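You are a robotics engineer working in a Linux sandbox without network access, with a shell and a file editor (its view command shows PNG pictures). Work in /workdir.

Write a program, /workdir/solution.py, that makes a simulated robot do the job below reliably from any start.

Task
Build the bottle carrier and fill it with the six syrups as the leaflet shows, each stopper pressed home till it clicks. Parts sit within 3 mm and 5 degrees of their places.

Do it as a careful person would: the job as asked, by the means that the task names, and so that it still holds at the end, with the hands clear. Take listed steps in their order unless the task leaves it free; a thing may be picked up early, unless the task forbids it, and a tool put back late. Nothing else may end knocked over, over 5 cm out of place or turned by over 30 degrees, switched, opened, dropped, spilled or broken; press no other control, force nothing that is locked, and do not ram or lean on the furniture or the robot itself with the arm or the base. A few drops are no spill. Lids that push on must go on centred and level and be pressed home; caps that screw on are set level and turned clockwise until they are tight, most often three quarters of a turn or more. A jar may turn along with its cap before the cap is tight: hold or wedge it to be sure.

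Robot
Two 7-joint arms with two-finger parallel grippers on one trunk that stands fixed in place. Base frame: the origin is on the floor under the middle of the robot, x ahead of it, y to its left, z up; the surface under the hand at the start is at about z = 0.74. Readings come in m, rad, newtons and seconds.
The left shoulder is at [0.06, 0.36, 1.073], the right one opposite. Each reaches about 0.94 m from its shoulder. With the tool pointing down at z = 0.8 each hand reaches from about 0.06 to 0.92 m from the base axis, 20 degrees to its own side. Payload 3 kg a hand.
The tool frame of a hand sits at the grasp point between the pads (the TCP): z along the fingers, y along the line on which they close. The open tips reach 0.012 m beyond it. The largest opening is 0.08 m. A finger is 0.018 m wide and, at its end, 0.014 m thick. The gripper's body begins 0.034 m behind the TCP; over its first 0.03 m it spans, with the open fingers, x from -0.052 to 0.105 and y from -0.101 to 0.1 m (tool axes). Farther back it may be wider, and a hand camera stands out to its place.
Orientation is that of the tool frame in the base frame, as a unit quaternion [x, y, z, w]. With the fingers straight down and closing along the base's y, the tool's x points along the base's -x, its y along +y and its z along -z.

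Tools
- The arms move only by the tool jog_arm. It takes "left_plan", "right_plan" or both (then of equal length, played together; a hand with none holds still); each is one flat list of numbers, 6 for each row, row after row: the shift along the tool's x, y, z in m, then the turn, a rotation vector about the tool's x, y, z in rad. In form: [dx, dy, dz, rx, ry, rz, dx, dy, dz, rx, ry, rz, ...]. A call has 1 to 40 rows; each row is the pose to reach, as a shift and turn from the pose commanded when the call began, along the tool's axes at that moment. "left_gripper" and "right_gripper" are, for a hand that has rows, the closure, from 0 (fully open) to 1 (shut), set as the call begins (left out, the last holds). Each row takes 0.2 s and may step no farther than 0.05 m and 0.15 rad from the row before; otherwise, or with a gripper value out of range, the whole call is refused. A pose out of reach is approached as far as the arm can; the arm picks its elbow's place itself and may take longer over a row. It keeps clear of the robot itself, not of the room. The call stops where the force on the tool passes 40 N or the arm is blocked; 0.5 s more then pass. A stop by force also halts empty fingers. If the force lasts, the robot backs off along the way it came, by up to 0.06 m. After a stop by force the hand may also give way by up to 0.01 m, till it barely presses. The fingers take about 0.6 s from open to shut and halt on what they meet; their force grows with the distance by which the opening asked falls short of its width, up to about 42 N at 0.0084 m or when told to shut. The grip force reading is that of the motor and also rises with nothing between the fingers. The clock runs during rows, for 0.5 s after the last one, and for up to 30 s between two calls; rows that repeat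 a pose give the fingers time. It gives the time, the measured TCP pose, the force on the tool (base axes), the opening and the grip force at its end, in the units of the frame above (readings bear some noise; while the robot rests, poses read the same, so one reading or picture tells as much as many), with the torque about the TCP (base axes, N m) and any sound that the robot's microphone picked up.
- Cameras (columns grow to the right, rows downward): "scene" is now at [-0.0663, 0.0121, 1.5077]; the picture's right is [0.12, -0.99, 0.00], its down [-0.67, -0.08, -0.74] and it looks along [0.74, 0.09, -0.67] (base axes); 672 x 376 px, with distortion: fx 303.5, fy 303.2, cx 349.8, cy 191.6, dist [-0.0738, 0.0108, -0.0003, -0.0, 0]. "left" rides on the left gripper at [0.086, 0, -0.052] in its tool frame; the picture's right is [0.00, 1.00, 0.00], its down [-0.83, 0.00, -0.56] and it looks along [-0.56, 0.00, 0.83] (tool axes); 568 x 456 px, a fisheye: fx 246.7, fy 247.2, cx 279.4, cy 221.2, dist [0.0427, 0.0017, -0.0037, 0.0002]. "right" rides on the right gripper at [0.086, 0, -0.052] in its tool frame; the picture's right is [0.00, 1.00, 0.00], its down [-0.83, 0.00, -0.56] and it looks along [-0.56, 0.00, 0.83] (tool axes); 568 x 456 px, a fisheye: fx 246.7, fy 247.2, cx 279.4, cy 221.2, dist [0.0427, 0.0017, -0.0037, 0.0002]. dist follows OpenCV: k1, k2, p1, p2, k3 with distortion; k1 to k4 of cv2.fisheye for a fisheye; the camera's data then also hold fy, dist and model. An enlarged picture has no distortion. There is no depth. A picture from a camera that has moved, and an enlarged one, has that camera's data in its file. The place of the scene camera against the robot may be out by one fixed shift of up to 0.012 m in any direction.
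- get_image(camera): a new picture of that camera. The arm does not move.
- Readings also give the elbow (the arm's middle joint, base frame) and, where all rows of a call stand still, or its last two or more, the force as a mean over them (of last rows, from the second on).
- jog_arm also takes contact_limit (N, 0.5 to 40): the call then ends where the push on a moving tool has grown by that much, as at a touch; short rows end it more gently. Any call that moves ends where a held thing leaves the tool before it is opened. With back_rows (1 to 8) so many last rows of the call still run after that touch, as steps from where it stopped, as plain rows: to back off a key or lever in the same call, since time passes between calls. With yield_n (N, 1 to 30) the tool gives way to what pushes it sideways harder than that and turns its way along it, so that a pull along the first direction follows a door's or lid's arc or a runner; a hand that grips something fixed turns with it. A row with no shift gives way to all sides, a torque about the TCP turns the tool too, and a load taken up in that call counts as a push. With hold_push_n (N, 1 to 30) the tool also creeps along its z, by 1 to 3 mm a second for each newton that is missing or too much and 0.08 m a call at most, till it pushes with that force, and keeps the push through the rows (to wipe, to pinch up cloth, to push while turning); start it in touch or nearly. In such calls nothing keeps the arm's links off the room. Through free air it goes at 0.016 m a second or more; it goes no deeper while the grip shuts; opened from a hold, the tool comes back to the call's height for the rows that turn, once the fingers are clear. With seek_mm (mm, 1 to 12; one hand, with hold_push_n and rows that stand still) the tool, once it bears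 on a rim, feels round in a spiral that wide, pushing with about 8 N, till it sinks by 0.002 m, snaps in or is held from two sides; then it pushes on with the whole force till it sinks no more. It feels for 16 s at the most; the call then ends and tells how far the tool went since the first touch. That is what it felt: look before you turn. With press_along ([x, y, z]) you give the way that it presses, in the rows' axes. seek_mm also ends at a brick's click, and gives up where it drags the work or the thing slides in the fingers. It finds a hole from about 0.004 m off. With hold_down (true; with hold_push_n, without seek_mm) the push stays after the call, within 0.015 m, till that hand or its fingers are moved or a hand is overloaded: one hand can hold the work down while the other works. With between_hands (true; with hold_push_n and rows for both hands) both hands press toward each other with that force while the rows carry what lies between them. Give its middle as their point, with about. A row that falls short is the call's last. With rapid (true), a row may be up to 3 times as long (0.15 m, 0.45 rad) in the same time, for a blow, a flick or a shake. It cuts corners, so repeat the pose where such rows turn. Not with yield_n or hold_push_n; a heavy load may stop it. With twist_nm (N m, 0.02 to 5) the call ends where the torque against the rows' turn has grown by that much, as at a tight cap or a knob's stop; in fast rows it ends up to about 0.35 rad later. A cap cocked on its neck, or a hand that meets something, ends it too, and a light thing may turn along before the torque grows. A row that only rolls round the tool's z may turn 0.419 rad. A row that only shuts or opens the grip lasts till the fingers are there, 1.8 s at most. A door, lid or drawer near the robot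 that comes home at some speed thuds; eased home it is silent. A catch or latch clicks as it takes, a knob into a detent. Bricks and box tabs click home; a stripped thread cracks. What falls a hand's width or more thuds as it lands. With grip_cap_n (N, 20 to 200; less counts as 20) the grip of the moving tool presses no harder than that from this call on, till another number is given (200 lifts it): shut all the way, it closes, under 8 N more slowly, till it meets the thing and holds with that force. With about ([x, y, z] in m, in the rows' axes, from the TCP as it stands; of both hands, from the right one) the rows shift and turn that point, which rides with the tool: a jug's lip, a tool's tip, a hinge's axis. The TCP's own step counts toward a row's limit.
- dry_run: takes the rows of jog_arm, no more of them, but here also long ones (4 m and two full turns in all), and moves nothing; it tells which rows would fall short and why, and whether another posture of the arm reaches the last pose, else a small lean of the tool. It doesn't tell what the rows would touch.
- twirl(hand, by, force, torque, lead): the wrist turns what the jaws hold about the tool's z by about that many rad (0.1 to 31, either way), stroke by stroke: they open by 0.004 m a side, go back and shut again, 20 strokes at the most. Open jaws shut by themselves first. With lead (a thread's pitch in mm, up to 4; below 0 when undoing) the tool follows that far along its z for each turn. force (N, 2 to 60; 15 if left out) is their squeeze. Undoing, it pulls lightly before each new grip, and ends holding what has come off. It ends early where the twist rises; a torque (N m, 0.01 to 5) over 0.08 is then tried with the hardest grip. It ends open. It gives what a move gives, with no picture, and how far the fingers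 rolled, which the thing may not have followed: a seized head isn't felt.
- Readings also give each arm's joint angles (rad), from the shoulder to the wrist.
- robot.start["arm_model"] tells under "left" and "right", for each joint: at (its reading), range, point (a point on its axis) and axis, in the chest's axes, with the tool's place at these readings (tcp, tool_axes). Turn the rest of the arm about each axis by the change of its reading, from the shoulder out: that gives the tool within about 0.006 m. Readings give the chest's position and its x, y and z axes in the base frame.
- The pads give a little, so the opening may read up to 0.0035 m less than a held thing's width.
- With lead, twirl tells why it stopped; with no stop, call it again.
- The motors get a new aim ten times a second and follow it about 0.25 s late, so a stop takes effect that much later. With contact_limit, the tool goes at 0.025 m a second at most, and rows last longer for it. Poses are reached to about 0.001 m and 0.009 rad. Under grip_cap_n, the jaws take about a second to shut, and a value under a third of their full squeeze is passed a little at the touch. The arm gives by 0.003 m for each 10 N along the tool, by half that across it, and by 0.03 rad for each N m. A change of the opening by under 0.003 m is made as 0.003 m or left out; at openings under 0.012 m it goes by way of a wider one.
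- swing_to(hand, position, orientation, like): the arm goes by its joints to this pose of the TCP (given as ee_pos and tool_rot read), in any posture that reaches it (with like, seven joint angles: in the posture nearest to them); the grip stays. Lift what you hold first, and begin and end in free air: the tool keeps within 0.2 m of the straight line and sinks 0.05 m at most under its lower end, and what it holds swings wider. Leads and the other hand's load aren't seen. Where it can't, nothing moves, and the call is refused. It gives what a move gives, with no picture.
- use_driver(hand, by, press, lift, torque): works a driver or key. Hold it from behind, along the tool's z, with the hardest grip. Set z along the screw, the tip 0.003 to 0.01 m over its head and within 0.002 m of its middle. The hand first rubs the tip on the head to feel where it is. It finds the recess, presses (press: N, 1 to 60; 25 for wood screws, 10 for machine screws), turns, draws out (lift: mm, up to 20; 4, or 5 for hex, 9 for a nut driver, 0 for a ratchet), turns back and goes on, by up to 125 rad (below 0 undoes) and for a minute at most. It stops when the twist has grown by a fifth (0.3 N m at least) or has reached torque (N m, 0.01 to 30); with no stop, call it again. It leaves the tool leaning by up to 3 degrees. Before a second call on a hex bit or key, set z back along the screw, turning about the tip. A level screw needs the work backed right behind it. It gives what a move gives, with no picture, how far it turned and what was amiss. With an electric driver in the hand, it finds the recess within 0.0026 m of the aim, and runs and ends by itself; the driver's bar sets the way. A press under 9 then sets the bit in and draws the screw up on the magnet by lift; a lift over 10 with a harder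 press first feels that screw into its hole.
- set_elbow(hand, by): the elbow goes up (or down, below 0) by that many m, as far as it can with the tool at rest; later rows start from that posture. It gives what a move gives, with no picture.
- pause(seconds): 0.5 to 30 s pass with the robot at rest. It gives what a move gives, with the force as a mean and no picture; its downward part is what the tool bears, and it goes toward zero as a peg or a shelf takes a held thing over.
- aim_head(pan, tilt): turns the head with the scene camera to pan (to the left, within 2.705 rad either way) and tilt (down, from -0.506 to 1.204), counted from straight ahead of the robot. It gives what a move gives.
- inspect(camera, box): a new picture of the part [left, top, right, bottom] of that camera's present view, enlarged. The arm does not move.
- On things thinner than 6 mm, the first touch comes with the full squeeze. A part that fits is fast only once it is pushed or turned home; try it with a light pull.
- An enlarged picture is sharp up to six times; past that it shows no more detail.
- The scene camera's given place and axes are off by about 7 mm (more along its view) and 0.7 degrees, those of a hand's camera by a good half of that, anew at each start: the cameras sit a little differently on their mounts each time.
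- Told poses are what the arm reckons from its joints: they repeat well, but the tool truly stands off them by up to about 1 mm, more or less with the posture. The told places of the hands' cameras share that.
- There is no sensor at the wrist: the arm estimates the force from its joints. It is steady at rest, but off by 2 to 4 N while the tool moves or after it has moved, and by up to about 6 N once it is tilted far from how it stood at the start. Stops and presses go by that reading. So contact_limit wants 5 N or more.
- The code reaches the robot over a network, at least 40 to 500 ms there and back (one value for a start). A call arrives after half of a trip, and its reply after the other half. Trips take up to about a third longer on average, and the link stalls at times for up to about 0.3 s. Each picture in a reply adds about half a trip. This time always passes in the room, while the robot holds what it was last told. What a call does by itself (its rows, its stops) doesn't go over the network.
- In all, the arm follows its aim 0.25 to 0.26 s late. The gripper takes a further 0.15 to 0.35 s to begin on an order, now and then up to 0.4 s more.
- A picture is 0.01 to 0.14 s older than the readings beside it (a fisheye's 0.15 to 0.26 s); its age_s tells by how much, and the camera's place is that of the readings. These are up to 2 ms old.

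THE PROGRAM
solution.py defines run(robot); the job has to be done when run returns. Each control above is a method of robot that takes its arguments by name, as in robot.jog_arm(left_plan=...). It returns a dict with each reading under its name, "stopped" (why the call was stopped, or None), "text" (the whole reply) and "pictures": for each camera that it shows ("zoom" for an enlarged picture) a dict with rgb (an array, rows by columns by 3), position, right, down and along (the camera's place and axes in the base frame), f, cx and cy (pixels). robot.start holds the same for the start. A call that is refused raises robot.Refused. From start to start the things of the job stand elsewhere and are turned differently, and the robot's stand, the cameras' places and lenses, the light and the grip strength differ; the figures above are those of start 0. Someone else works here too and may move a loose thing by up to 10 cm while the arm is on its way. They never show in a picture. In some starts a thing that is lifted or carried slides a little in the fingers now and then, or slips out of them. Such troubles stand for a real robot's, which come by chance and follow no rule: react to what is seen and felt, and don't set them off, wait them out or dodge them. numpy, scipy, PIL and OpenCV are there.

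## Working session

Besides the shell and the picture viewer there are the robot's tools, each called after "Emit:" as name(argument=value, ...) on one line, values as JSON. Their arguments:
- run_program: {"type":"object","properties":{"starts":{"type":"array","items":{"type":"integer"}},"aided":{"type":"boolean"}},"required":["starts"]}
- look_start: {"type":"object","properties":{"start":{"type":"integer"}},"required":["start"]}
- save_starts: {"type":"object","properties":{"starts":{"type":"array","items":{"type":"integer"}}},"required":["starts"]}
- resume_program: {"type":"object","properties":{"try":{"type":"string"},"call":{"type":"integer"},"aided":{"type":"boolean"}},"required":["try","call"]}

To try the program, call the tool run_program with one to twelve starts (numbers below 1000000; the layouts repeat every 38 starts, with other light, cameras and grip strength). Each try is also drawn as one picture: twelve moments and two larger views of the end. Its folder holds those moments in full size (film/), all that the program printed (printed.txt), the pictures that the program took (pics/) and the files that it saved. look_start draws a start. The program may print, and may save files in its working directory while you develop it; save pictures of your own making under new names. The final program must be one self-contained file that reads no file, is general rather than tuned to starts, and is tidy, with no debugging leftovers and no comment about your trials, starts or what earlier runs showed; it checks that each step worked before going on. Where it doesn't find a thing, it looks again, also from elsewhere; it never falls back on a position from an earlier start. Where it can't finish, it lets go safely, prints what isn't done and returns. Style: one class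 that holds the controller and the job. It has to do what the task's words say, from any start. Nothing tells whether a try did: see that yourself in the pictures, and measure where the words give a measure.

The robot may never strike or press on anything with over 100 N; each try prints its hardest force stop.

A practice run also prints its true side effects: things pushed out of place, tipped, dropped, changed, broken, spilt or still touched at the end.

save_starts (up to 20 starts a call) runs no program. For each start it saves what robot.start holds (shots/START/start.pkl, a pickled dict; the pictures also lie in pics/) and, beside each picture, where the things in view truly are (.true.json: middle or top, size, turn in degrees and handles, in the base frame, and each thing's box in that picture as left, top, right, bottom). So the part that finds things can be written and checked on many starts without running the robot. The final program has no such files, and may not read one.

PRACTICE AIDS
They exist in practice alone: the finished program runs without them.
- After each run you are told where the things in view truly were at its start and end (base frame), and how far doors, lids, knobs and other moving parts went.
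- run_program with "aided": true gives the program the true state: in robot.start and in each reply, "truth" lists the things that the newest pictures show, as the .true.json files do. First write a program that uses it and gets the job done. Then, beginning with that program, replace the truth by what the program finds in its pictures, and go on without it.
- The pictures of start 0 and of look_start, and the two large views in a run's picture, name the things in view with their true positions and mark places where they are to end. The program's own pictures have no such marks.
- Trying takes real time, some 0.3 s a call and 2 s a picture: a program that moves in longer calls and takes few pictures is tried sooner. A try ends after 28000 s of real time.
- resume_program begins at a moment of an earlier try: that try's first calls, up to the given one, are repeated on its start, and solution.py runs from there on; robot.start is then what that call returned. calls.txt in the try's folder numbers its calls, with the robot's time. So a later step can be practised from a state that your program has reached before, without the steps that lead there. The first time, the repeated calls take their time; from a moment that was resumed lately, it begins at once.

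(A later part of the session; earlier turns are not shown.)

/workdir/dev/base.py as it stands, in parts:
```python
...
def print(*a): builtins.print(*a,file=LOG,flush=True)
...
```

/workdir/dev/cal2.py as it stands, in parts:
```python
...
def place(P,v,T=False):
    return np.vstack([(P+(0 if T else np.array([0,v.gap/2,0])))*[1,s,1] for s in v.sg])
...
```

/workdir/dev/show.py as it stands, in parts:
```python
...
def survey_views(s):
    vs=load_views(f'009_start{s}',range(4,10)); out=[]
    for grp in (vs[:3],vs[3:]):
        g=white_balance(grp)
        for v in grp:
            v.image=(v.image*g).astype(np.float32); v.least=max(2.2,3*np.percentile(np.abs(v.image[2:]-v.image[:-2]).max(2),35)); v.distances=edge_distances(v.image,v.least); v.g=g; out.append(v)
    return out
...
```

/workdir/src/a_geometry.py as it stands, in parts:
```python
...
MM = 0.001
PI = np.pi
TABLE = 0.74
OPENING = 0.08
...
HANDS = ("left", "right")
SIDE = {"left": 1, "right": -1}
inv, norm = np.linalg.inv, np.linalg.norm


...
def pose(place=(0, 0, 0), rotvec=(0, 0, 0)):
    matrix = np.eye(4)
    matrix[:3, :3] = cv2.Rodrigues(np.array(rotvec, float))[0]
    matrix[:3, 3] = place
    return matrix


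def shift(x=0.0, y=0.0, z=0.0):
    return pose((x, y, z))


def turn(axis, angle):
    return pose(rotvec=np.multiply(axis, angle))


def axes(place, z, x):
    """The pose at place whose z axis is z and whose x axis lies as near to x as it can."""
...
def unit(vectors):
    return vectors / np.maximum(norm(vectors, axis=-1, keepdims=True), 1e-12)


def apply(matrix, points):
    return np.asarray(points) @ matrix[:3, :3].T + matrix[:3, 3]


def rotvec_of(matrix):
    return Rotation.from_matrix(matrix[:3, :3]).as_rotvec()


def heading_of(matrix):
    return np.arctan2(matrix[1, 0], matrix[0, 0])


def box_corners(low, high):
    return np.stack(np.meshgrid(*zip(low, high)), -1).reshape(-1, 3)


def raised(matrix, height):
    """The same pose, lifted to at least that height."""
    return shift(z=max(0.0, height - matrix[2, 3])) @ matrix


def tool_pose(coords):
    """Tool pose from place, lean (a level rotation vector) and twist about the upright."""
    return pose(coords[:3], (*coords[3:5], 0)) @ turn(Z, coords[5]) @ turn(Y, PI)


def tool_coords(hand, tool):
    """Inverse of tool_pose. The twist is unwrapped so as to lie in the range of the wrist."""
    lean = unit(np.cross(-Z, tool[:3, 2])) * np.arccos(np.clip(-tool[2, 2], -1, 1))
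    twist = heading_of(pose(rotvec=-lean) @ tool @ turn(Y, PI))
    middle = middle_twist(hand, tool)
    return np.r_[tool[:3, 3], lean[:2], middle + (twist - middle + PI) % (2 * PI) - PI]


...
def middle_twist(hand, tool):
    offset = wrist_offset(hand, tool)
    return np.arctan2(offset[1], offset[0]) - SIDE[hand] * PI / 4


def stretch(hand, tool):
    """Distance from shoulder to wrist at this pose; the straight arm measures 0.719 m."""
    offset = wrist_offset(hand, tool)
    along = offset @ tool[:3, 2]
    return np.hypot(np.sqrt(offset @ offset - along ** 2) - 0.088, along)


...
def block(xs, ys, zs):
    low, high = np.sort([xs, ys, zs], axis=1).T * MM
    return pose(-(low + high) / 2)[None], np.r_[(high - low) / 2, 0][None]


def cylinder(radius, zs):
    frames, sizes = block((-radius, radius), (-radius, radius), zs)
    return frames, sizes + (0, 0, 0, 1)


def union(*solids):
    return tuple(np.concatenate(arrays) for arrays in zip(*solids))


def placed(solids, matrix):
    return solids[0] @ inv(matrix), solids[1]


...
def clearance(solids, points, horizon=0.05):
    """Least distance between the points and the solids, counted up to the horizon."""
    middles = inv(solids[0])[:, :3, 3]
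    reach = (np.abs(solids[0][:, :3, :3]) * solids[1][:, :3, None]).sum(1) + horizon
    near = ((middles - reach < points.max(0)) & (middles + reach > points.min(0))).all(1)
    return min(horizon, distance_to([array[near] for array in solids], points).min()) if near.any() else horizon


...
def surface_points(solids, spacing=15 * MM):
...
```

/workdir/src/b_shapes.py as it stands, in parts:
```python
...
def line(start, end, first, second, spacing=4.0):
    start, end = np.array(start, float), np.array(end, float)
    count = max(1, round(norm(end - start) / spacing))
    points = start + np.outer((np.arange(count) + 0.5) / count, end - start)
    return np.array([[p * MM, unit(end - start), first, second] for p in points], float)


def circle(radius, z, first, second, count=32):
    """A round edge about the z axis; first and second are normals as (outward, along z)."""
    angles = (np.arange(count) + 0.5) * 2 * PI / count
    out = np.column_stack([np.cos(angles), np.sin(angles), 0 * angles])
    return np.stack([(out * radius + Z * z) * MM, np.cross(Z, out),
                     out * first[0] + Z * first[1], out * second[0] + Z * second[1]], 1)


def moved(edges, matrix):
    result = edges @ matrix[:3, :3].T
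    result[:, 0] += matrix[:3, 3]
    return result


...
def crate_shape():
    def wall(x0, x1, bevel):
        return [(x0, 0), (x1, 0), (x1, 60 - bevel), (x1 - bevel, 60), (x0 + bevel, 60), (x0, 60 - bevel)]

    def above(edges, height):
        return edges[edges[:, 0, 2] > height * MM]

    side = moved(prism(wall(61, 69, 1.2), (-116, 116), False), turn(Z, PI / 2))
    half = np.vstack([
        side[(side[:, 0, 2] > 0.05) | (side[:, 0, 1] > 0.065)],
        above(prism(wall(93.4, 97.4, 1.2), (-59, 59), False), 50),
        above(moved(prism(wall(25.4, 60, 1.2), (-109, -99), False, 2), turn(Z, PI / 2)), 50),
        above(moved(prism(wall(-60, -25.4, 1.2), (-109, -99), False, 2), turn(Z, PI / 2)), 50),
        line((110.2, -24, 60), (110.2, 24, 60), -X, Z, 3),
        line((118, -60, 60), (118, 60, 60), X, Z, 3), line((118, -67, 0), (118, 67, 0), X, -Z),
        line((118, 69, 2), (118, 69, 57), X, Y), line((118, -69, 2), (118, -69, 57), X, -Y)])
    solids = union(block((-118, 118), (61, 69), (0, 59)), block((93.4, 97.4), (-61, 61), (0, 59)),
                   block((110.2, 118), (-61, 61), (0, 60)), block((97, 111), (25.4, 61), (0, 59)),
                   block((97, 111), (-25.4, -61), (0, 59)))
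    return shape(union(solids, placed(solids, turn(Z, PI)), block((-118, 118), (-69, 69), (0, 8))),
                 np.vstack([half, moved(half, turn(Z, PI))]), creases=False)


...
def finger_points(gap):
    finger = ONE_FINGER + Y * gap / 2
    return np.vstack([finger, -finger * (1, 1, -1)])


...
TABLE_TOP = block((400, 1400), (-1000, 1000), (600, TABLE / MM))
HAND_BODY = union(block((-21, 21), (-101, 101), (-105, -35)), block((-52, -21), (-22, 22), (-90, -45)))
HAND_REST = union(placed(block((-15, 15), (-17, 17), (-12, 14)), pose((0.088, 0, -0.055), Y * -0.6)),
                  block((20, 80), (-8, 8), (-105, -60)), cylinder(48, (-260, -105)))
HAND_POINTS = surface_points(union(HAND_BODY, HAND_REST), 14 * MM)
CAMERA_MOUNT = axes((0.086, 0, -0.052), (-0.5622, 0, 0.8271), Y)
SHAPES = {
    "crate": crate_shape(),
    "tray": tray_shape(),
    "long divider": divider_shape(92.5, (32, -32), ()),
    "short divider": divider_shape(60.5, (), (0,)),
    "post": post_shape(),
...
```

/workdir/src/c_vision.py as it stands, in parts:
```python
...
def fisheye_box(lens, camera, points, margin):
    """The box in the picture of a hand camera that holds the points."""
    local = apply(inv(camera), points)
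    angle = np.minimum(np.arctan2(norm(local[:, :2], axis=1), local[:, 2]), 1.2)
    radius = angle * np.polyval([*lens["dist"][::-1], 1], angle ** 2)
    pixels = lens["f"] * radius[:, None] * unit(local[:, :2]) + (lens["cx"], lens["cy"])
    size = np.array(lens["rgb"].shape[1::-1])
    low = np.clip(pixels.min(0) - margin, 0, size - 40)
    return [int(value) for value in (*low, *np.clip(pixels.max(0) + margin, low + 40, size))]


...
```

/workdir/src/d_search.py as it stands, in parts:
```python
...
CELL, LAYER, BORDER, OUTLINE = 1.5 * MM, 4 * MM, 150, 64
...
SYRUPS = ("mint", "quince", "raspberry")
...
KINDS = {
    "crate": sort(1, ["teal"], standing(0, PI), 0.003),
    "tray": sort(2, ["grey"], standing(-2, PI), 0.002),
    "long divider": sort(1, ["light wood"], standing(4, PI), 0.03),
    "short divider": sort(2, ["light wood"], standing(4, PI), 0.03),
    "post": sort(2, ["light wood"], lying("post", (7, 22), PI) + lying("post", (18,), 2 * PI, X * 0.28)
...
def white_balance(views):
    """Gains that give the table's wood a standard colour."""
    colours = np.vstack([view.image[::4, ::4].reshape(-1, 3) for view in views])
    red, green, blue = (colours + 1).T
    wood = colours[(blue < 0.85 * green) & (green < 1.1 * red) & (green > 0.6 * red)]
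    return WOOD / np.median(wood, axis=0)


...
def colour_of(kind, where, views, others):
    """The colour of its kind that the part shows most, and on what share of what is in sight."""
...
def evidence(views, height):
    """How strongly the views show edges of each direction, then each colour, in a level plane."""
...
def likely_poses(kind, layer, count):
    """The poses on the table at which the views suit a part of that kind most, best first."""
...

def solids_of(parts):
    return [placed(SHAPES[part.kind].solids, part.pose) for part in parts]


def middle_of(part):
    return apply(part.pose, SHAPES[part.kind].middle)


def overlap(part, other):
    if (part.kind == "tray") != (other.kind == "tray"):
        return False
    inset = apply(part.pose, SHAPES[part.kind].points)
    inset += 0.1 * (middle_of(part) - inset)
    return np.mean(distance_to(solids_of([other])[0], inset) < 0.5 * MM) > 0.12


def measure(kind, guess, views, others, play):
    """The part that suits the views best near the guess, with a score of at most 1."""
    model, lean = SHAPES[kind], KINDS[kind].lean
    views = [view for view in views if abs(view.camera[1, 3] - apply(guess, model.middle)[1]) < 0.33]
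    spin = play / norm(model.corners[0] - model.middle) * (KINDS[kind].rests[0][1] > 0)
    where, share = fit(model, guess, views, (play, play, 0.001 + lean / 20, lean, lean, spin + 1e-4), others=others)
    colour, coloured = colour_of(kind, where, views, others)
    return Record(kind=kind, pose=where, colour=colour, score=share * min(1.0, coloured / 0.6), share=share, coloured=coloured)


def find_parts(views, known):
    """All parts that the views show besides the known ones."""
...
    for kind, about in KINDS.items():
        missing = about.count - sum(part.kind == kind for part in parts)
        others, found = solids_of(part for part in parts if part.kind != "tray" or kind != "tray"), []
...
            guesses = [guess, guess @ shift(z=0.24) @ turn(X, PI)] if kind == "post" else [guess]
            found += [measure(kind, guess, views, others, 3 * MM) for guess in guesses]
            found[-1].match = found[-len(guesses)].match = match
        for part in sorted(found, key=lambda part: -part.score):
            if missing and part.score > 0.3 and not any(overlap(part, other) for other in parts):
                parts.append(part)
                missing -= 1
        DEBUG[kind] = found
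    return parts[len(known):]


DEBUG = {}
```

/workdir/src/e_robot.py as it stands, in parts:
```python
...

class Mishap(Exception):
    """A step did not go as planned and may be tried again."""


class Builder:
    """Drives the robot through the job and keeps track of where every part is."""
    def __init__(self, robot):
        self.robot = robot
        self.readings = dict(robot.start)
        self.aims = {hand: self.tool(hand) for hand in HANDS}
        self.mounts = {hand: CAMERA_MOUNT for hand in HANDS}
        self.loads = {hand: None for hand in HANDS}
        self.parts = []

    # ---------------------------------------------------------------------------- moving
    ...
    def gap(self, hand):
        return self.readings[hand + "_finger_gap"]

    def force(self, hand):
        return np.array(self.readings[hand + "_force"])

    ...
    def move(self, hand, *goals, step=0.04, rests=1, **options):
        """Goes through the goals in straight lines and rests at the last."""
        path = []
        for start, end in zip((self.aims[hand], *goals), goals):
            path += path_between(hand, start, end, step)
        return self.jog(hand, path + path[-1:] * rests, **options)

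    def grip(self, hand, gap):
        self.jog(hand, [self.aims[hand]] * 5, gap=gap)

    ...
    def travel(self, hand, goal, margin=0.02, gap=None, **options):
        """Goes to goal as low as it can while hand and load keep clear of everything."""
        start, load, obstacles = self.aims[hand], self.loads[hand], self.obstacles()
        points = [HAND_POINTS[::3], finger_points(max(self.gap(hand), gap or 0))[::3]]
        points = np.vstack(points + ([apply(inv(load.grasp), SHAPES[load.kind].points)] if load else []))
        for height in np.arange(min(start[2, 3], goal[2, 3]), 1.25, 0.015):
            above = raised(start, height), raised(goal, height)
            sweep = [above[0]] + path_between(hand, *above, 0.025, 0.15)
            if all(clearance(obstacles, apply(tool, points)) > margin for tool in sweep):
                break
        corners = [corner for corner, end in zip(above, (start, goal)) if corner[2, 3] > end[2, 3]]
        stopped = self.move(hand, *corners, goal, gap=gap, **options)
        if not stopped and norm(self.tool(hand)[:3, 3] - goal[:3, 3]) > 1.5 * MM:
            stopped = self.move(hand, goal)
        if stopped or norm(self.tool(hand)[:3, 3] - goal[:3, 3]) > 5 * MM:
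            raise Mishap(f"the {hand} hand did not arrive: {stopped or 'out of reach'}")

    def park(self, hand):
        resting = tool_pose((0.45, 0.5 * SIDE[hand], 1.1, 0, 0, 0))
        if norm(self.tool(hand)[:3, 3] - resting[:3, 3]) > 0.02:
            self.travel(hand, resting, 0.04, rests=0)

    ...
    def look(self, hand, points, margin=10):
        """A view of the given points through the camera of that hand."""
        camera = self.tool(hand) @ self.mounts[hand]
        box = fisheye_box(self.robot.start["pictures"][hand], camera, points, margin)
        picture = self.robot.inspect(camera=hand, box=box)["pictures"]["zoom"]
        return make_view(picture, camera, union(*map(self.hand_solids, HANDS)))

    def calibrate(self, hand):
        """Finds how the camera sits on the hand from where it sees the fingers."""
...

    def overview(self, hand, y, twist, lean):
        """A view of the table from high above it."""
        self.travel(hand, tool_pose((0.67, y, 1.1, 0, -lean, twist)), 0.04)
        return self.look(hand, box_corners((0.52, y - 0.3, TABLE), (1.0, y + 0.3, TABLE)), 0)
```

```bash
cd /workdir && python3 - <<'E'
s=open('src/d_search.py').read()
a=s.index('def measure(')
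s=s[:a]+'''def measure(kind, guess, views, others, play):
    """The part that suits the views best near the guess, with a score of at most 1."""
    model, lean = SHAPES[kind], KINDS[kind].lean
    spin = play / norm(model.corners[0] - model.middle) * (KINDS[kind].rests[0][1] > 0)
    where, share = fit(model, guess, views, (play, play, 0.001 + lean / 20, lean, lean, spin + 1e-4), others=others)
    colour, coloured = colour_of(kind, where, views, others)
    return Record(kind=kind, pose=where, colour=colour, score=share * min(1.0, coloured / 0.8))


def find_parts(views, known):
    """All parts that the views show besides the known ones."""
    layer, parts = cache(lambda level: evidence(views, level * LAYER)), list(known)
    for kind, about in KINDS.items():
        missing = about.count - sum(part.kind == kind for part in parts)
        others, found = solids_of(part for part in parts if part.kind != "tray"), []
        for match, guess in likely_poses(kind, layer, 2 * missing + 6) if missing else ():
            near = [view for view in views if abs(view.camera[1, 3] - guess[1, 3]) < 0.36]
            for variant in (np.eye(4), end_for_end(kind))[:1 + (kind == "post")]:
                part = measure(kind, guess @ variant, near, others, 3 * MM)
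                part.score = match * np.sqrt(part.score)
                found.append(part)
        for part in sorted(found, key=lambda part: -part.score):
            if missing and part.score > 0.42 and not any(overlap(part, other) for other in parts):
                parts.append(part)
                missing -= 1
    return parts[len(known):]


'''
s=s.replace('''def solids_of(parts):''','''def end_for_end(kind):
    return pose(2 * SHAPES[kind].middle, X * PI)


def solids_of(parts):''')
open('src/d_search.py','w').write(s)
s=open('src/b_shapes.py').read()
s=s.replace('''        line((118, 69, 2), (118, 69, 57), X, Y), line((118, -69, 2), (118, -69, 57), X, -Y)])''','''        line((118, 69, 2), (118, 69, 57), X, Y), line((118, -69, 2), (118, -69, 57), X, -Y),
        moved(circle(4.5, 118, (0, 1), (0, -1), 20), pose(Z * 0.038, Y * PI / 2))])''')
s=s.replace("cylinder(48, (-260, -105)))","cylinder(48, (-160, -105)),\n                  cylinder(85, (-290, -160)))")
s=s.replace("HAND_POINTS = surface_points(union(HAND_BODY, HAND_REST), 14 * MM)","HAND_POINTS = np.vstack([surface_points(union(HAND_BODY, CAMERA_BODY), 12 * MM), surface_points(WRIST, 25 * MM)])")
a=s.index('HAND_REST = '); b=s.index('HAND_POINTS =')
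s=s[:a]+'''CAMERA_BODY = union(placed(block((-15, 15), (-17, 17), (-12, 14)), pose((0.088, 0, -0.055), Y * -0.6)),
                    block((20, 80), (-8, 8), (-105, -60)))
WRIST = union(cylinder(48, (-160, -105)), cylinder(85, (-290, -160)))
'''+s[b:]
open('src/b_shapes.py','w').write(s)
s=open('src/c_vision.py').read()
s=s.replace("local[:, 2]), 1.2)","local[:, 2]), 0.95)")
open('src/c_vision.py','w').write(s)
E
cat > src/e_grasps.py <<'E'
# ------------------------------------------------------------------------------------ grasps
# A grasp is the tool's pose in the frame of the part. The fingers close along the part's y; they
# point along its x at a slope of 0 degrees, and along the way in at 90 degrees.

SLACK = 10 * MM


def grasp(x, z, slope, width, cost=0.0, facing=1, y=0.0):
    angle = np.radians(slope)
    tool = axes(np.multiply((x, y, z), MM), (np.cos(angle), 0, -np.sin(angle)),
                facing * np.array([np.sin(angle), 0, np.cos(angle)]))
    return Record(pose=tool, width=width * MM, cost=cost, slope=angle)


def tip_depth(lean):
    """How far the lowest corner of a leaning finger lies under the TCP, in mm."""
    return 12 * np.cos(np.radians(lean)) + 9 * abs(np.sin(np.radians(lean)))


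def from_above(xs, tip, width, leans, y=0.0):
    """Grasps of a standing part that bring the finger tips down to the height tip."""
    return [grasp(x, tip + tip_depth(lean), 90 - lean, width, abs(lean) / 40 + abs(abs(x) - abs(xs[0])) / 50, facing, y)
            for x in xs for lean in leans for facing in ((1, -1) if lean < 15 else (1,))]


def from_beside(zs, tips, width, slopes, facings=(1,)):
    """Grasps of a lying part whose finger tips reach past its axis by tips, the first preferred."""
    return [grasp(tip - tip_depth(slope), z, slope, width,
                  abs(z - zs[0]) / 60 + abs(slope - slopes[0]) / 40 + (tips[0] - tip) / 12, facing)
            for z in zs for tip in tips for slope in slopes for facing in facings]


def fitting(grasps, spins, depth, play, push, passes=(), seat=None):
    return Record(grasps=grasps, turns=[turn(Z, 2 * PI * i / spins) for i in range(spins)], depth=depth * MM,
                  play=play * MM, push=push, passes=passes, seat=seat)


# For each kind: the grasps with which it can be fitted, its symmetry, how deep it goes in and how
# well it must be aimed (mm), the push that it may take (N), the grasps with which it can be handed
# over, and the cradle that it may lie in.
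FITTINGS = {
    "crate": fitting(from_above((0,), 34, 8, (0, 12, 22), 65) + from_above((0,), 34, 8, (0, 12, 22), -65), 2, 0, 0, 0),
    "long divider": fitting(from_above((0,), 46, 6, (12, 22)), 2, 52, 0.35, 9),
    "short divider": fitting(from_above((-26, 26), 47, 6, (12, 22)), 2, 72, 0.35, 9),
    "bottle": fitting(from_above((0,), 134, 26, (0, 10, 18)), 16, 72, 0.8, 7),
    "stopper": fitting(from_above((0,), 15.5, 28, (0, 12, 20, 28)), 16, 15, 0.4, 30),
    "post": fitting(from_beside((205, 195), (10, 5.2), 50, (20, 14)), 2, 52, 0.3, 9,
                    from_beside((120, 140, 100, 160, 80, 60), (5.2,), 50, (0, -12, 12, -24), (1, -1))),
    "peg": fitting(from_beside((41,), (14, 8, 4.2), 18, (27, 23)), 24, 20, 0.4, 12,
                   from_beside((8,), (14, 8), 8, (0,), (1, -1)), block((5, 17), (-14, 14), (21, 47))),
    "rod": fitting(from_beside((238,), (14, 7), 16, (16,)), 24, 235, 0.5, 7, (),
                   union(block((0, 20), (-14, 14), (29, 41)), block((0, 20), (-14, 14), (209, 221)))),
}


def variants(kind, where):
    """The poses in which a part of this kind looks the same as at where."""
    if SHAPES[kind].profile is not None:
        where = axes(where[:3, 3], where[:3, 2], X if abs(where[2, 2]) > 0.7 else -Z)
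    ends = [where, where @ end_for_end(kind)][:1 + (kind == "rod")]
    return [end @ spin for end in ends for spin in FITTINGS[kind].turns]


def arm_cost(hand, tool):
    """Grows as the arm nears the end of its reach or of its wrist's range, and as the tool leans."""
    if stretch(hand, tool) > 0.697 or tool[2, 2] > 0.2:
        return np.inf
    twist = abs(tool_coords(hand, tool)[5] - middle_twist(hand, tool))
    return (np.inf if twist > 2.7 else (twist / 2.7) ** 4 / 2 + 1.5 * abs(tool[2, 1])
            + max(0.0, stretch(hand, tool) - 0.64) ** 2 / 0.05 ** 2)


def room_cost(tool, width, obstacles):
    """Grows as the open hand comes near an obstacle."""
    fingers = clearance(obstacles, apply(tool, finger_points(width + SLACK)), 0.004)
    if fingers < 0.3 * MM:
        return np.inf
    body = clearance(obstacles, apply(tool, HAND_POINTS), 0.015)
    return np.inf if body < 0.003 else 0.5 * (1 - fingers / 0.004) + (1 - body / 0.015)


def best_stance(hand, poses, held, obstacles, bound=np.inf):
    """Cost and part's pose of the best way to hold a part at one of poses, if under the bound."""
    best = bound, None
    for cost, i in sorted((arm_cost(hand, where @ held.pose), i) for i, where in enumerate(poses)):
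        if cost >= best[0]:
            break
        cost += room_cost(poses[i] @ held.pose, held.width, obstacles)
        best = (cost, poses[i]) if cost < best[0] else best
    return best if best[1] is not None else (np.inf, None)


def facing_pose(giver, given, taken, place):
    """Pose of an upright part between two facing hands, with the giver's TCP at place."""
    tilt = (taken.slope - given.slope) / 2
    where = axes((0, 0, 0), Z, -SIDE[giver] * Y) @ turn(Y, tilt)
    return pose(place - apply(where, given.pose[:3, 3])) @ where


E
mv src/e_robot.py src/f_robot.py
python3 - <<'E'
s=open('/workdir/src/f_robot.py').read()
s=s.replace('''        self.loads = {hand: None for hand in HANDS}
        self.parts = []
''','''        self.gains = {hand: np.ones(3) for hand in HANDS}
        self.loads = {hand: None for hand in HANDS}
        self.parts, self.crate, self.slots = [], None, leaflet()
''')
s=s.replace("start, load, obstacles = self.aims[hand], self.loads[hand], self.obstacles()","start, load = self.aims[hand], self.loads[hand]\n        obstacles = union(self.obstacles(), placed(TABLE_TOP, shift(z=0.02)))")
s=s.replace("points = [HAND_POINTS[::3], finger_points(max(self.gap(hand), gap or 0))[::3]]","points = [HAND_POINTS[::2], finger_points(max(self.gap(hand), gap or 0))[::3]]")
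s=s.replace("union(*map(self.hand_solids, HANDS)))","union(*map(self.hand_solids, HANDS)), self.gains[hand])")
a=s.index('    def overview(')
s=s[:a]+'''    def overviews(self, hand, again):
        """Views of this hand's half of the table from high above; again, from other places."""
        views, places = [], {"right": (0.04, -0.18, -0.4), "left": (0.15, 0.35, 0.55)}[hand]
        for y in np.array(places) + again * 0.07 * SIDE[hand]:
            self.travel(hand, tool_pose((0.67 - 0.07 * again, y, 1.1, 0, -0.28, PI)), 0.04, gap=OPENING)
            views.append(self.look(hand, box_corners((0.54, y - 0.26, TABLE), (0.98, y + 0.26, TABLE)), 0))
        gains = white_balance(views)
        self.gains[hand] = self.gains[hand] * gains
        for view in views:
            view.image, view.least = view.image * gains.astype(np.float32), view.least * gains.mean()
        return views

    def survey(self):
        """Finds the crate and every part that is neither fitted nor held."""
        fixed = [slot.part for slot in self.slots if slot.part] + [load for load in self.loads.values() if load]
        known = [part for part in self.parts if part.kind == "tray"]
        known += fixed + ([self.crate] if any(slot.part for slot in self.slots) else [])
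        views = []
        for again in (0, 1):
            for hand in HANDS:
                if not self.loads[hand]:
                    self.park(OTHER[hand])
                    views += self.overviews(hand, again)
            self.parts = known + find_parts(views, known)
            if len(self.parts) == sum(about.count for about in KINDS.values()):
                break
        self.crate = next((part for part in self.parts if part.kind == "crate"), None)

    def others(self, *parts):
        """The solids of all parts but these that may hide something."""
        return solids_of(part for part in self.parts if part.kind != "tray" and not any(part is own for own in parts))

    def look_at(self, hand, part):
        return self.look(hand, apply(part.pose, SHAPES[part.kind].corners), 14)

    def sight(self, part, views, play=3 * MM):
        """Measures a part anew that is not in a hand, and tells whether it is still there."""
        seen = measure(part.kind, part.pose, views, self.others(part), play)
        if seen.score < 0.4 or seen.colour != part.colour:
            return False
        motion = seen.pose @ inv(part.pose)
        for carried in [part] + [slot.part for slot in self.slots if slot.part and part is self.crate]:
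            carried.pose = motion @ carried.pose
        return True

    def sight_load(self, hand, views, play=2 * MM):
        """Measures how the part lies in the fingers, where it can slide and swing about their axis."""
        part, tool = self.loads[hand], self.tool(hand)
        spread = (play, 0.3 * MM, play, 0.006, 15 * play, 0.006)
        where, share = fit(SHAPES[part.kind], tool @ inv(part.grasp), views, spread, tool, self.others(part))
        if share > 0.4:
            part.pose, part.grasp = where, inv(where) @ tool
        return share > 0.4

'''
open('/workdir/src/f_robot.py','w').write(s)
s=open('/workdir/src/a_geometry.py').read()
s=s.replace('SIDE = {"left": 1, "right": -1}\n','SIDE = {"left": 1, "right": -1}\nOTHER = {"left": "right", "right": "left"}\n')
open('/workdir/src/a_geometry.py','w').write(s)
s=open('/workdir/src/f_robot.py').read()
s=s.replace('''class Mishap(Exception):''','''def leaflet():
    """The places of all parts in the order of the leaflet, in the frame of the crate (x to the left)."""
    def slot(kind, hand, place, turned=(0, 0, 0), colour=None, on=None):
        return Record(kind=kind, hand=hand, place=pose(np.multiply(place, MM), turned),
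                      colour=colour or KINDS[kind].colours[0], on=on, part=None)

    dividers = [slot("long divider", "right", (0, 0, 8))]
    dividers += [slot("short divider", "right", (x, 0, 8), Z * PI / 2) for x in (32, -32)]
    bottles = [slot("bottle", "left", (x, y, 8), colour=syrup)
               for x, syrup in zip((-64.2, 0, 64.2), SYRUPS) for y in (-32, 32)]
    stoppers = [slot("stopper", "left", (0, 0, 150), on=bottle) for bottle in bottles]
    posts = [slot("post", hand, (103.8 * SIDE[hand], 0, 8)) for hand in HANDS]
    pegs = [slot("peg", hand, (98 * SIDE[hand], 0, 38), Y * SIDE[hand] * PI / 2) for hand in HANDS]
    return dividers + bottles + stoppers + posts + pegs + [slot("rod", "right", (125, 0, 226), -Y * PI / 2)]


class Mishap(Exception):''')
open('/workdir/src/f_robot.py','w').write(s)
E
cat > src/g_handling.py <<'E'
    # -------------------------------------------------------------------------- grasping

    def plan_pick(self, hand, part, grasps, goal=None):
        """The best of the grasps for taking the part and, if given, for setting it at the goal."""
        seat = FITTINGS[part.kind].seat
        starts, around = variants(part.kind, part.pose), self.obstacles()
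        if seat and middle_of(part)[2] > TABLE + 0.017:
            around = union(around, placed(seat, starts[0]))
        best = Record(cost=np.inf)
        for held in sorted(grasps, key=lambda held: held.cost):
            cost, start = best_stance(hand, starts, held, around, best.cost - held.cost)
            more, end = (0, None) if goal is None or start is None else self.plan_goal(hand, part, held, goal)
            if held.cost + cost + more < best.cost:
                best = Record(cost=held.cost + cost + more, hand=hand, part=part, held=held, start=start, end=end)
        return best

    def plan_goal(self, hand, part, held, goal):
        around = union(self.obstacles(part), placed(SHAPES[part.kind].solids, goal))
        ends = [end for end in variants(part.kind, goal) if end[:3, 2] @ goal[:3, 2] > 0]
        if part.kind == "rod":
            around, ends = self.obstacles(part), [end @ shift(z=ROD_LEFT) for end in ends]
        return best_stance(hand, ends, held, around)

    def close_on(self, hand, part, held, **options):
        """Moves the open fingers round the part, shuts them, and checks that they hold it."""
        before = self.aims[hand]
        failed = self.move(hand, part.pose @ held.pose, step=0.004, contact_limit=8)
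        if not failed:
            self.grip(hand, 0)
            failed = not -4 * MM < self.gap(hand) - held.width < 2 * MM
        if failed:
            self.grip(hand, held.width + SLACK)
            self.move(hand, before)
            raise Mishap(f"the {part.kind} was not where the fingers went for it")
        self.loads[hand], part.grasp, part.width = part, held.pose, self.gap(hand)

    def pick(self, plan):
        hand, part, held = plan.hand, plan.part, plan.held
        part.pose = plan.start
        self.park(OTHER[hand])
        self.travel(hand, shift(z=0.05) @ part.pose @ held.pose, gap=held.width + 2 * SLACK)
        if not self.sight(part, [self.look_at(hand, part)]):
            raise Mishap(f"the {part.kind} is not where it was")
        self.move(hand, shift(z=0.03) @ part.pose @ held.pose, gap=held.width + SLACK, rests=0)
        self.close_on(hand, part, held)
        self.move(hand, shift(z=0.02) @ self.aims[hand], step=0.005, rests=0)
        self.check_load(hand)

    def check_load(self, hand):
        part = self.loads[hand]
        if abs(self.gap(hand) - part.width) > 2.5 * MM:
            self.loads[hand] = None
            raise Mishap(f"the {part.kind} slipped out of the fingers")

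    def release(self, hand, back=0.035):
        part, self.loads[hand] = self.loads[hand], None
        self.grip(hand, part.width + SLACK)
        self.move(hand, self.aims[hand] @ shift(z=-back), step=0.012)

    def hand_over(self, giver, given, taken):
        """Passes the load to the other hand, over the table and as low as there is room."""
        taker, part, obstacles = OTHER[giver], self.loads[giver], self.obstacles()
        for height in np.arange(0.96, 1.2, 0.02):
            where = facing_pose(giver, given, taken, (self.crate.pose[0, 3] - 0.01, self.crate.pose[1, 3] - 0.22, height))
            tools = where @ given.pose, where @ turn(Z, PI) @ taken.pose
            points = [apply(tool @ shift(z=z), HAND_POINTS) for tool in tools for z in (0, -0.06)]
            if clearance(obstacles, np.vstack([*points, apply(where, SHAPES[part.kind].points)])) > 0.03:
                break
        self.travel(giver, where @ part.grasp, 0.03)
        self.check_load(giver)
        self.sight_load(giver, [self.look_at(giver, part)])
        self.travel(taker, shift(y=0.06 * SIDE[taker]) @ part.pose @ turn(Z, PI) @ taken.pose, 0.03, gap=taken.width + 2 * SLACK)
        where, share = fit(SHAPES[part.kind], part.pose, [self.look_at(taker, part)],
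                           [2 * MM] * 3 + [0.02] * 3, self.tool(giver), self.others(part))
        part.pose = (where if share > 0.4 else part.pose) @ turn(Z, PI)
        self.move(taker, shift(y=0.025 * SIDE[taker]) @ part.pose @ taken.pose, rests=0)
        self.close_on(taker, part, taken)
        self.loads[giver] = None
        self.grip(giver, given.width + 2 * SLACK)
        self.move(giver, self.aims[giver] @ shift(z=-0.06), step=0.015, rests=0)
        self.check_load(taker)

    def fetch(self, slot):
        """Brings a part for the slot into the slot's hand, held so that it can be fitted."""
        fitting, hand, goal = FITTINGS[slot.kind], slot.hand, self.goal(slot)
        fitted = [id(other.part) for other in self.slots]
        plans = []
        for part in self.parts:
            if (part.kind, part.colour) == (slot.kind, slot.colour) and id(part) not in fitted:
                plans.append(self.plan_pick(hand, part, fitting.grasps, goal))
                for passes, first in ((1, OTHER[hand]), (2, hand)):
                    plans.append(self.plan_pick(first, part, fitting.passes))
                    plans[-1].cost, plans[-1].passes = plans[-1].cost + 3 * passes, passes
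        plan = min(plans, key=lambda plan: plan.cost, default=Record(cost=np.inf))
        if plan.cost == np.inf:
            raise Mishap(f"no {slot.kind} can be reached")
        self.pick(plan)
        held = plan.held
        if plan.end is None:
            last = min(fitting.grasps, key=lambda last: last.cost + self.plan_goal(hand, plan.part, last, goal)[0])
            if plan.passes == 2:
                between = next(other for other in fitting.passes if abs(other.pose[2, 3] - held.pose[2, 3]) > 0.03)
                self.hand_over(hand, held, between)
                held = between
            self.hand_over(OTHER[hand], held, last)
            self.park(OTHER[hand])
            held = last
        return held

    # --------------------------------------------------------------------------- fitting

    def goal(self, slot):
        if slot.on:
            return axes(apply(slot.on.part.pose, slot.place[:3, 3]), Z, X)
        if slot.kind == "rod":
            far, near = (apply(other.part.pose, (0, 0, 0.218)) for other in self.slots if other.kind == "post")
            way = unit(far - near)
            return axes((far + near) / 2 + 0.125 * way, -way, -Z)
        return self.crate.pose @ slot.place

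    def bases(self, slot):
        """The parts that take the one of this slot."""
        if slot.kind == "rod":
            return [other.part for other in self.slots if other.kind == "post"]
        return [slot.on.part if slot.on else self.crate]

    def line_up(self, slot, held, height):
        """Holds the load that far before its place and corrects it by sight."""
        hand, part, fitting = slot.hand, self.loads[slot.hand], FITTINGS[slot.kind]
        model = SHAPES[slot.kind]
        for _ in range(5):
            self.check_load(hand)
            mouth = model.corners * (1, 1, 0)
            near = np.vstack([apply(part.pose, mouth), apply(self.goal(slot) @ shift(z=fitting.depth), mouth * 1.3)])
            wide = np.vstack([apply(other.pose, SHAPES[other.kind].corners) for other in [part, *self.bases(slot)]])
            views = [self.look(hand, near, 20), self.look(hand, wide)]
            if not self.sight_load(hand, views):
                raise Mishap(f"the {slot.kind} can't be seen in the fingers")
            if not all([self.sight(base, views, 1.5 * MM) for base in self.bases(slot)]):
                raise Mishap(f"the place of the {slot.kind} is not where it was")
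            wanted = self.matching(slot, part.pose) @ shift(z=height)
            error = inv(part.pose) @ wanted
            if norm(rotvec_of(error)) < 0.008:
                error[:3, :3] = np.eye(3)
            worst = norm((apply(error, mouth) - mouth)[:, :2], axis=1).max()
            self.move(hand, part.pose @ error @ inv(part.pose) @ self.aims[hand], step=0.01)
            if worst < fitting.play and abs(error[2, 3]) < 4 * MM:
                return

    def matching(self, slot, where):
        """The goal of the slot, turned about its axis to lie nearest to where."""
        goal = self.goal(slot)
        if SHAPES[slot.kind].profile is not None:
            return axes(goal[:3, 3], goal[:3, 2], where[:3, 0])
        return max(variants(slot.kind, goal), key=lambda variant: variant[:3, 0] @ where[:3, 0])

    def height_in(self, slot, part):
        """How far the part still has to go in."""
        return (inv(self.goal(slot)) @ part.pose)[2, 3]

    def push_in(self, slot, start, end, step, limit):
        """Moves the load along its way in by start - end; tells whether it got through unstopped."""
        way = -self.goal(slot)[:3, 2] * (start - end)
        return not self.move(slot.hand, pose(way) @ self.aims[slot.hand], step=step, rests=0, contact_limit=limit)

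    def insert(self, slot, held):
        hand, part, fitting = slot.hand, self.loads[slot.hand], FITTINGS[slot.kind]
        end = self.plan_goal(hand, part, held, self.goal(slot))[1]
        if end is None:
            raise Mishap(f"the place of the {slot.kind} is out of reach")
        end = self.matching(slot, end)
        self.travel(hand, end @ shift(z=fitting.depth + 0.02) @ part.grasp, 0.015, step=0.03)
        self.line_up(slot, held, fitting.depth + 3 * MM)
        last = ROD_LEFT if slot.kind == "rod" else 0.0
        marks = [self.height_in(slot, part), fitting.depth - 5 * MM, last + 4 * MM, last - 1.5 * MM]
        for start, end, step in zip(marks, marks[1:], (1 * MM, 3 * MM, 1 * MM)):
            if not self.push_in(slot, start, end, step, min(fitting.push, 9)):
                break
        if slot.kind == "stopper":
            self.push_in(slot, 0.014, 0, 0.7 * MM, 28)
        log('height', self.height_in(slot, part))
        self.move(hand, pose(self.goal(slot)[:3, 2] * max(0, self.force(hand) @ self.goal(slot)[:3, 2]) * 0.0003) @ self.aims[hand])
        self.release(hand)
        slot.part = part
        log('seen', self.sight(part, [self.look_at(hand, part)]), fmt(inv(self.matching(slot, part.pose)) @ part.pose))

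E
cat > src/h_job.py <<'E'
    # --------------------------------------------------------------------------- the job

    def place_crate(self):
        """Sets the crate across the front of the gap between the trays, where both arms reach it."""
        trays = [middle_of(part) for part in self.parts if part.kind == "tray"]
        x, y, _ = np.mean(trays, axis=0)
        goal = pose((x - 0.095, y, TABLE), Z * PI / 2)
        plan = min((self.plan_pick(hand, self.crate, FITTINGS["crate"].grasps, goal) for hand in HANDS), key=lambda plan: plan.cost)
        self.pick(plan)
        hand, crate = plan.hand, self.crate
        first, last = (tool_coords(hand, where @ crate.grasp)[5] for where in (crate.pose, plan.end))
        start = crate.pose
        self.move(hand, *[pose((1 - k) * start[:3, 3] + k * (plan.end[:3, 3] + Z * 0.02)) @ turn(Z, heading_of(start) + k * (last - first)) @ crate.grasp
                          for k in np.linspace(0.1, 1, 10)], step=0.01)
        self.check_load(hand)
        self.move(hand, plan.end @ crate.grasp, step=0.002, contact_limit=8)
        self.release(hand, 0.06)
        self.sight(crate, [self.look_at(hand, crate)])
        if crate.pose[1, 0] < 0:
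            crate.pose = crate.pose @ turn(Z, PI)

    def prepare(self):
        for hand in HANDS:
            self.calibrate(hand)
            self.move(hand, raised(self.aims[hand], 1.08), rests=0)
        self.survey()

    def build(self):
        self.prepare()
        self.place_crate()
        for slot in self.slots:
            self.insert(slot, self.fetch(slot))
        for hand in HANDS:
            self.park(hand)


def run(robot):
    Builder(robot).build()
E
sed -i 's/^SLACK = 10 \* MM/SLACK = 10 * MM\nROD_LEFT = 0.012/' src/e_grasps.py
cat > dev/dbg.py <<'E'


# ---- development layer
import pickle, time, json, builtins, traceback, copy
np.set_printoptions(precision=4, suppress=True, linewidth=200)
LOGF = open('log.txt', 'w')
def log(*a):
    builtins.print(*a, file=LOGF, flush=True)
def fmt(T): return f"{(T[:3,3]*1000).round(1)}{(rotvec_of(T)*1000).round(0)}".replace('  ', ' ')
SPY = Record(n=0, truth=None, clock=0, views=[], fits=[], states={})
class Spy:
    def __init__(s, robot): s.r = robot; s.start = robot.start; SPY.truth = robot.start.get('truth')
    def __getattr__(s, name):
        f = getattr(s.r, name)
        if name == 'Refused': return f
        def g(**k):
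            r = f(**k); SPY.n += 1; SPY.truth = r.get('truth', SPY.truth); SPY.clock = r.get('clock', SPY.clock)
            if name == 'jog_arm':
                for h in HANDS:
                    if h + '_plan' in k:
                        o = {a.replace('contact_limit', 'cl').replace(h + '_gripper', 'g'): round(b, 2) if isinstance(b, float) else b for a, b in k.items() if 'plan' not in a}
                        known = ('clock', 'left', 'right', 'chest', 'head', 'truth')
                        extra = [l for l in r['text'].split('\n') if l and not l.startswith(known)]
                        log(f"#{SPY.n} t{SPY.clock} {h[0]} n{len(k[h+'_plan'])//6} {r[h+'_ee_pos']} F{r[h+'_force']} g{r[h+'_finger_gap']*1000:.1f}/{r[h+'_finger_force']}".replace(', ', ' '), o or '', *extra)
            return r
        return g
_make_view, _fit = make_view, fit
def make_view(picture, camera, hands, gains=1.0):
    v = _make_view(picture, camera, hands, gains); v.n = len(SPY.views)
    SPY.views.append(dict(picture={k: picture[k] for k in ('f', 'cx', 'cy')}, camera=camera, hands=hands, gains=gains, call=SPY.n))
    return v
def fit(model, guess, views, spread, pivot=None, others=(), search=True):
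    where, share = _fit(model, guess, views, spread, pivot, others, search)
    who = [f.name for f in traceback.extract_stack()]
    if 'find_parts' not in who and 'calibrate' not in who:
        kind = next(k for k, m in SHAPES.items() if m is model)
        SPY.fits.append(dict(kind=kind, guess=guess, views=[v.n for v in views], spread=spread, pivot=pivot, others=union(*others) if others else None, where=where, share=share))
        P = pose(apply(guess, model.middle)) if pivot is None else pivot
        log(f"   fit{len(SPY.fits)-1} {kind} {'in hand ' if pivot is not None else ''}{share:.2f} d{fmt(inv(P) @ where @ inv(guess) @ P)}")
    return where, share
def traced(name):
    f = getattr(Builder, name)
    def g(self, *a, **k):
        if name in ('fetch', 'place_crate', 'fill'):
            SPY.states[SPY.n] = copy.deepcopy({k: v for k, v in vars(self).items() if k != 'robot'})
        d = [getattr(x, 'kind', x if isinstance(x, str) else '') for x in a]
        if name == 'pick': p = a[0]; d = [p.hand, p.part.kind, f'cost {p.cost:.2f} slope {np.degrees(p.held.slope):.0f}', (p.held.pose[:3, 3] * 1000).round(1), tool_coords(p.hand, p.start @ p.held.pose).round(2), f'stretch {stretch(p.hand, p.start @ p.held.pose):.3f}']
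        log('==', name, f'@{SPY.n}', *d)
        r = f(self, *a, **k)
        if name == 'survey': log('  ', *[f"{p.kind[:5]}{(middle_of(p)*1000).round().astype(int)}{p.score:.2f}" for p in self.parts])
        return r
    setattr(Builder, name, g)
for _n in ('survey', 'place_crate', 'fetch', 'pick', 'hand_over', 'insert', 'fill', 'recover', 'press', 'review'):
    if hasattr(Builder, _n): traced(_n)
def finish(b):
    for p in b.parts:
        if p.kind != 'tray' and b.crate is not None: log('end', p.kind, fmt(inv(b.crate.pose) @ p.pose))
    pickle.dump(dict(views=SPY.views, fits=SPY.fits, states=SPY.states), open('views.pkl', 'wb'))
def run(robot):
    b = Builder(Spy(robot))
    try: job(b)
    except Exception: log(traceback.format_exc()); builtins.print(traceback.format_exc()[-400:])
    finish(b)
def job(b): b.build()
E
./build.sh dev/dbg.py
cat > dev/plan.py <<'E'
# offline check of the planner on surveyed layouts
from show import *
import lib,os
class Fake: start={**{h+'_ee_pos':[.5,0,1.1] for h in HANDS},**{h+'_tool_rot':[0,1,0,0] for h in HANDS},**{h+'_finger_gap':.08 for h in HANDS}}
for s in map(int,sys.argv[1:]):
    f=f'/workdir/dev/parts{s}.pkl'
    if not os.path.exists(f): pickle.dump(find_parts(survey_views(s),[]),open(f,'wb'))
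    b=Builder(Fake); b.parts=pickle.load(open(f,'rb')); b.crate=b.parts[0]; t0=time.time()
    x,y,_=np.mean([middle_of(p) for p in b.parts if p.kind=='tray'],0); goal=pose((x-0.095,y,TABLE),Z*PI/2)
    out=[f"crate({x-0.095:.2f},{y:.2f}) "+'/'.join(f"{b.plan_pick(h,b.crate,FITTINGS['crate'].grasps,goal).cost:.1f}" for h in HANDS)]; b.crate.pose=goal
    def pick(p): b.last=p; b.n=0
    def ho(*a): b.n+=1
    b.pick=pick; b.hand_over=ho; b.park=lambda h:0
    for sl in b.slots:
        try:
            held=b.fetch(sl); p=b.last; c=b.plan_goal(sl.hand,p.part,held,b.goal(sl))[0]
            out.append(f"{sl.kind[:2]}{p.cost-3*b.n:.1f}/{np.degrees(p.held.slope):.0f}"+(f"x{b.n}:{c:.1f}" if b.n else '')); part=p.part
        except Mishap:
            out.append(sl.kind[:2]+'XXX'); part=next(p for p in b.parts if p.kind==sl.kind and p.colour==sl.colour and not any(p is o.part for o in b.slots))
        part.pose=b.goal(sl); sl.part=part
    print(s,*out,f'{time.time()-t0:.0f}s')
E
python3 dev/plan.py 0 6 10 15
```

```text
1266 solution.pyTraceback (most recent call last):
  File "/workdir/dev/plan.py", line 16, in <module>
    held=b.fetch(sl); p=b.last; c=b.plan_goal(sl.hand,p.part,held,b.goal(sl))[0]
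  File "/workdir/solution.py", line 1074, in fetch
    raise Mishap(f"no {slot.kind} can be reached")
lib.Mishap: no peg can be reached

During handling of the above exception, another exception occurred:

Traceback (most recent call last):
  File "/workdir/dev/plan.py", line 19, in <module>
    out.append(sl.kind[:2]+'XXX'); part=next(p for p in b.parts if p.kind==sl.kind and p.colour==sl.colour and not any(p is o.part for o in b.slots))
                                        ~~~~^^^^^^^^^^^^^^^^^^^^^^^^^^^^^^^^^^^^^^^^^^^^^^^^^^^^^^^^^^^^^^^^^^^^^^^^^^^^^^^^^^^^^^^^^^^^^^^^^^^^^^^^^
StopIteration
```

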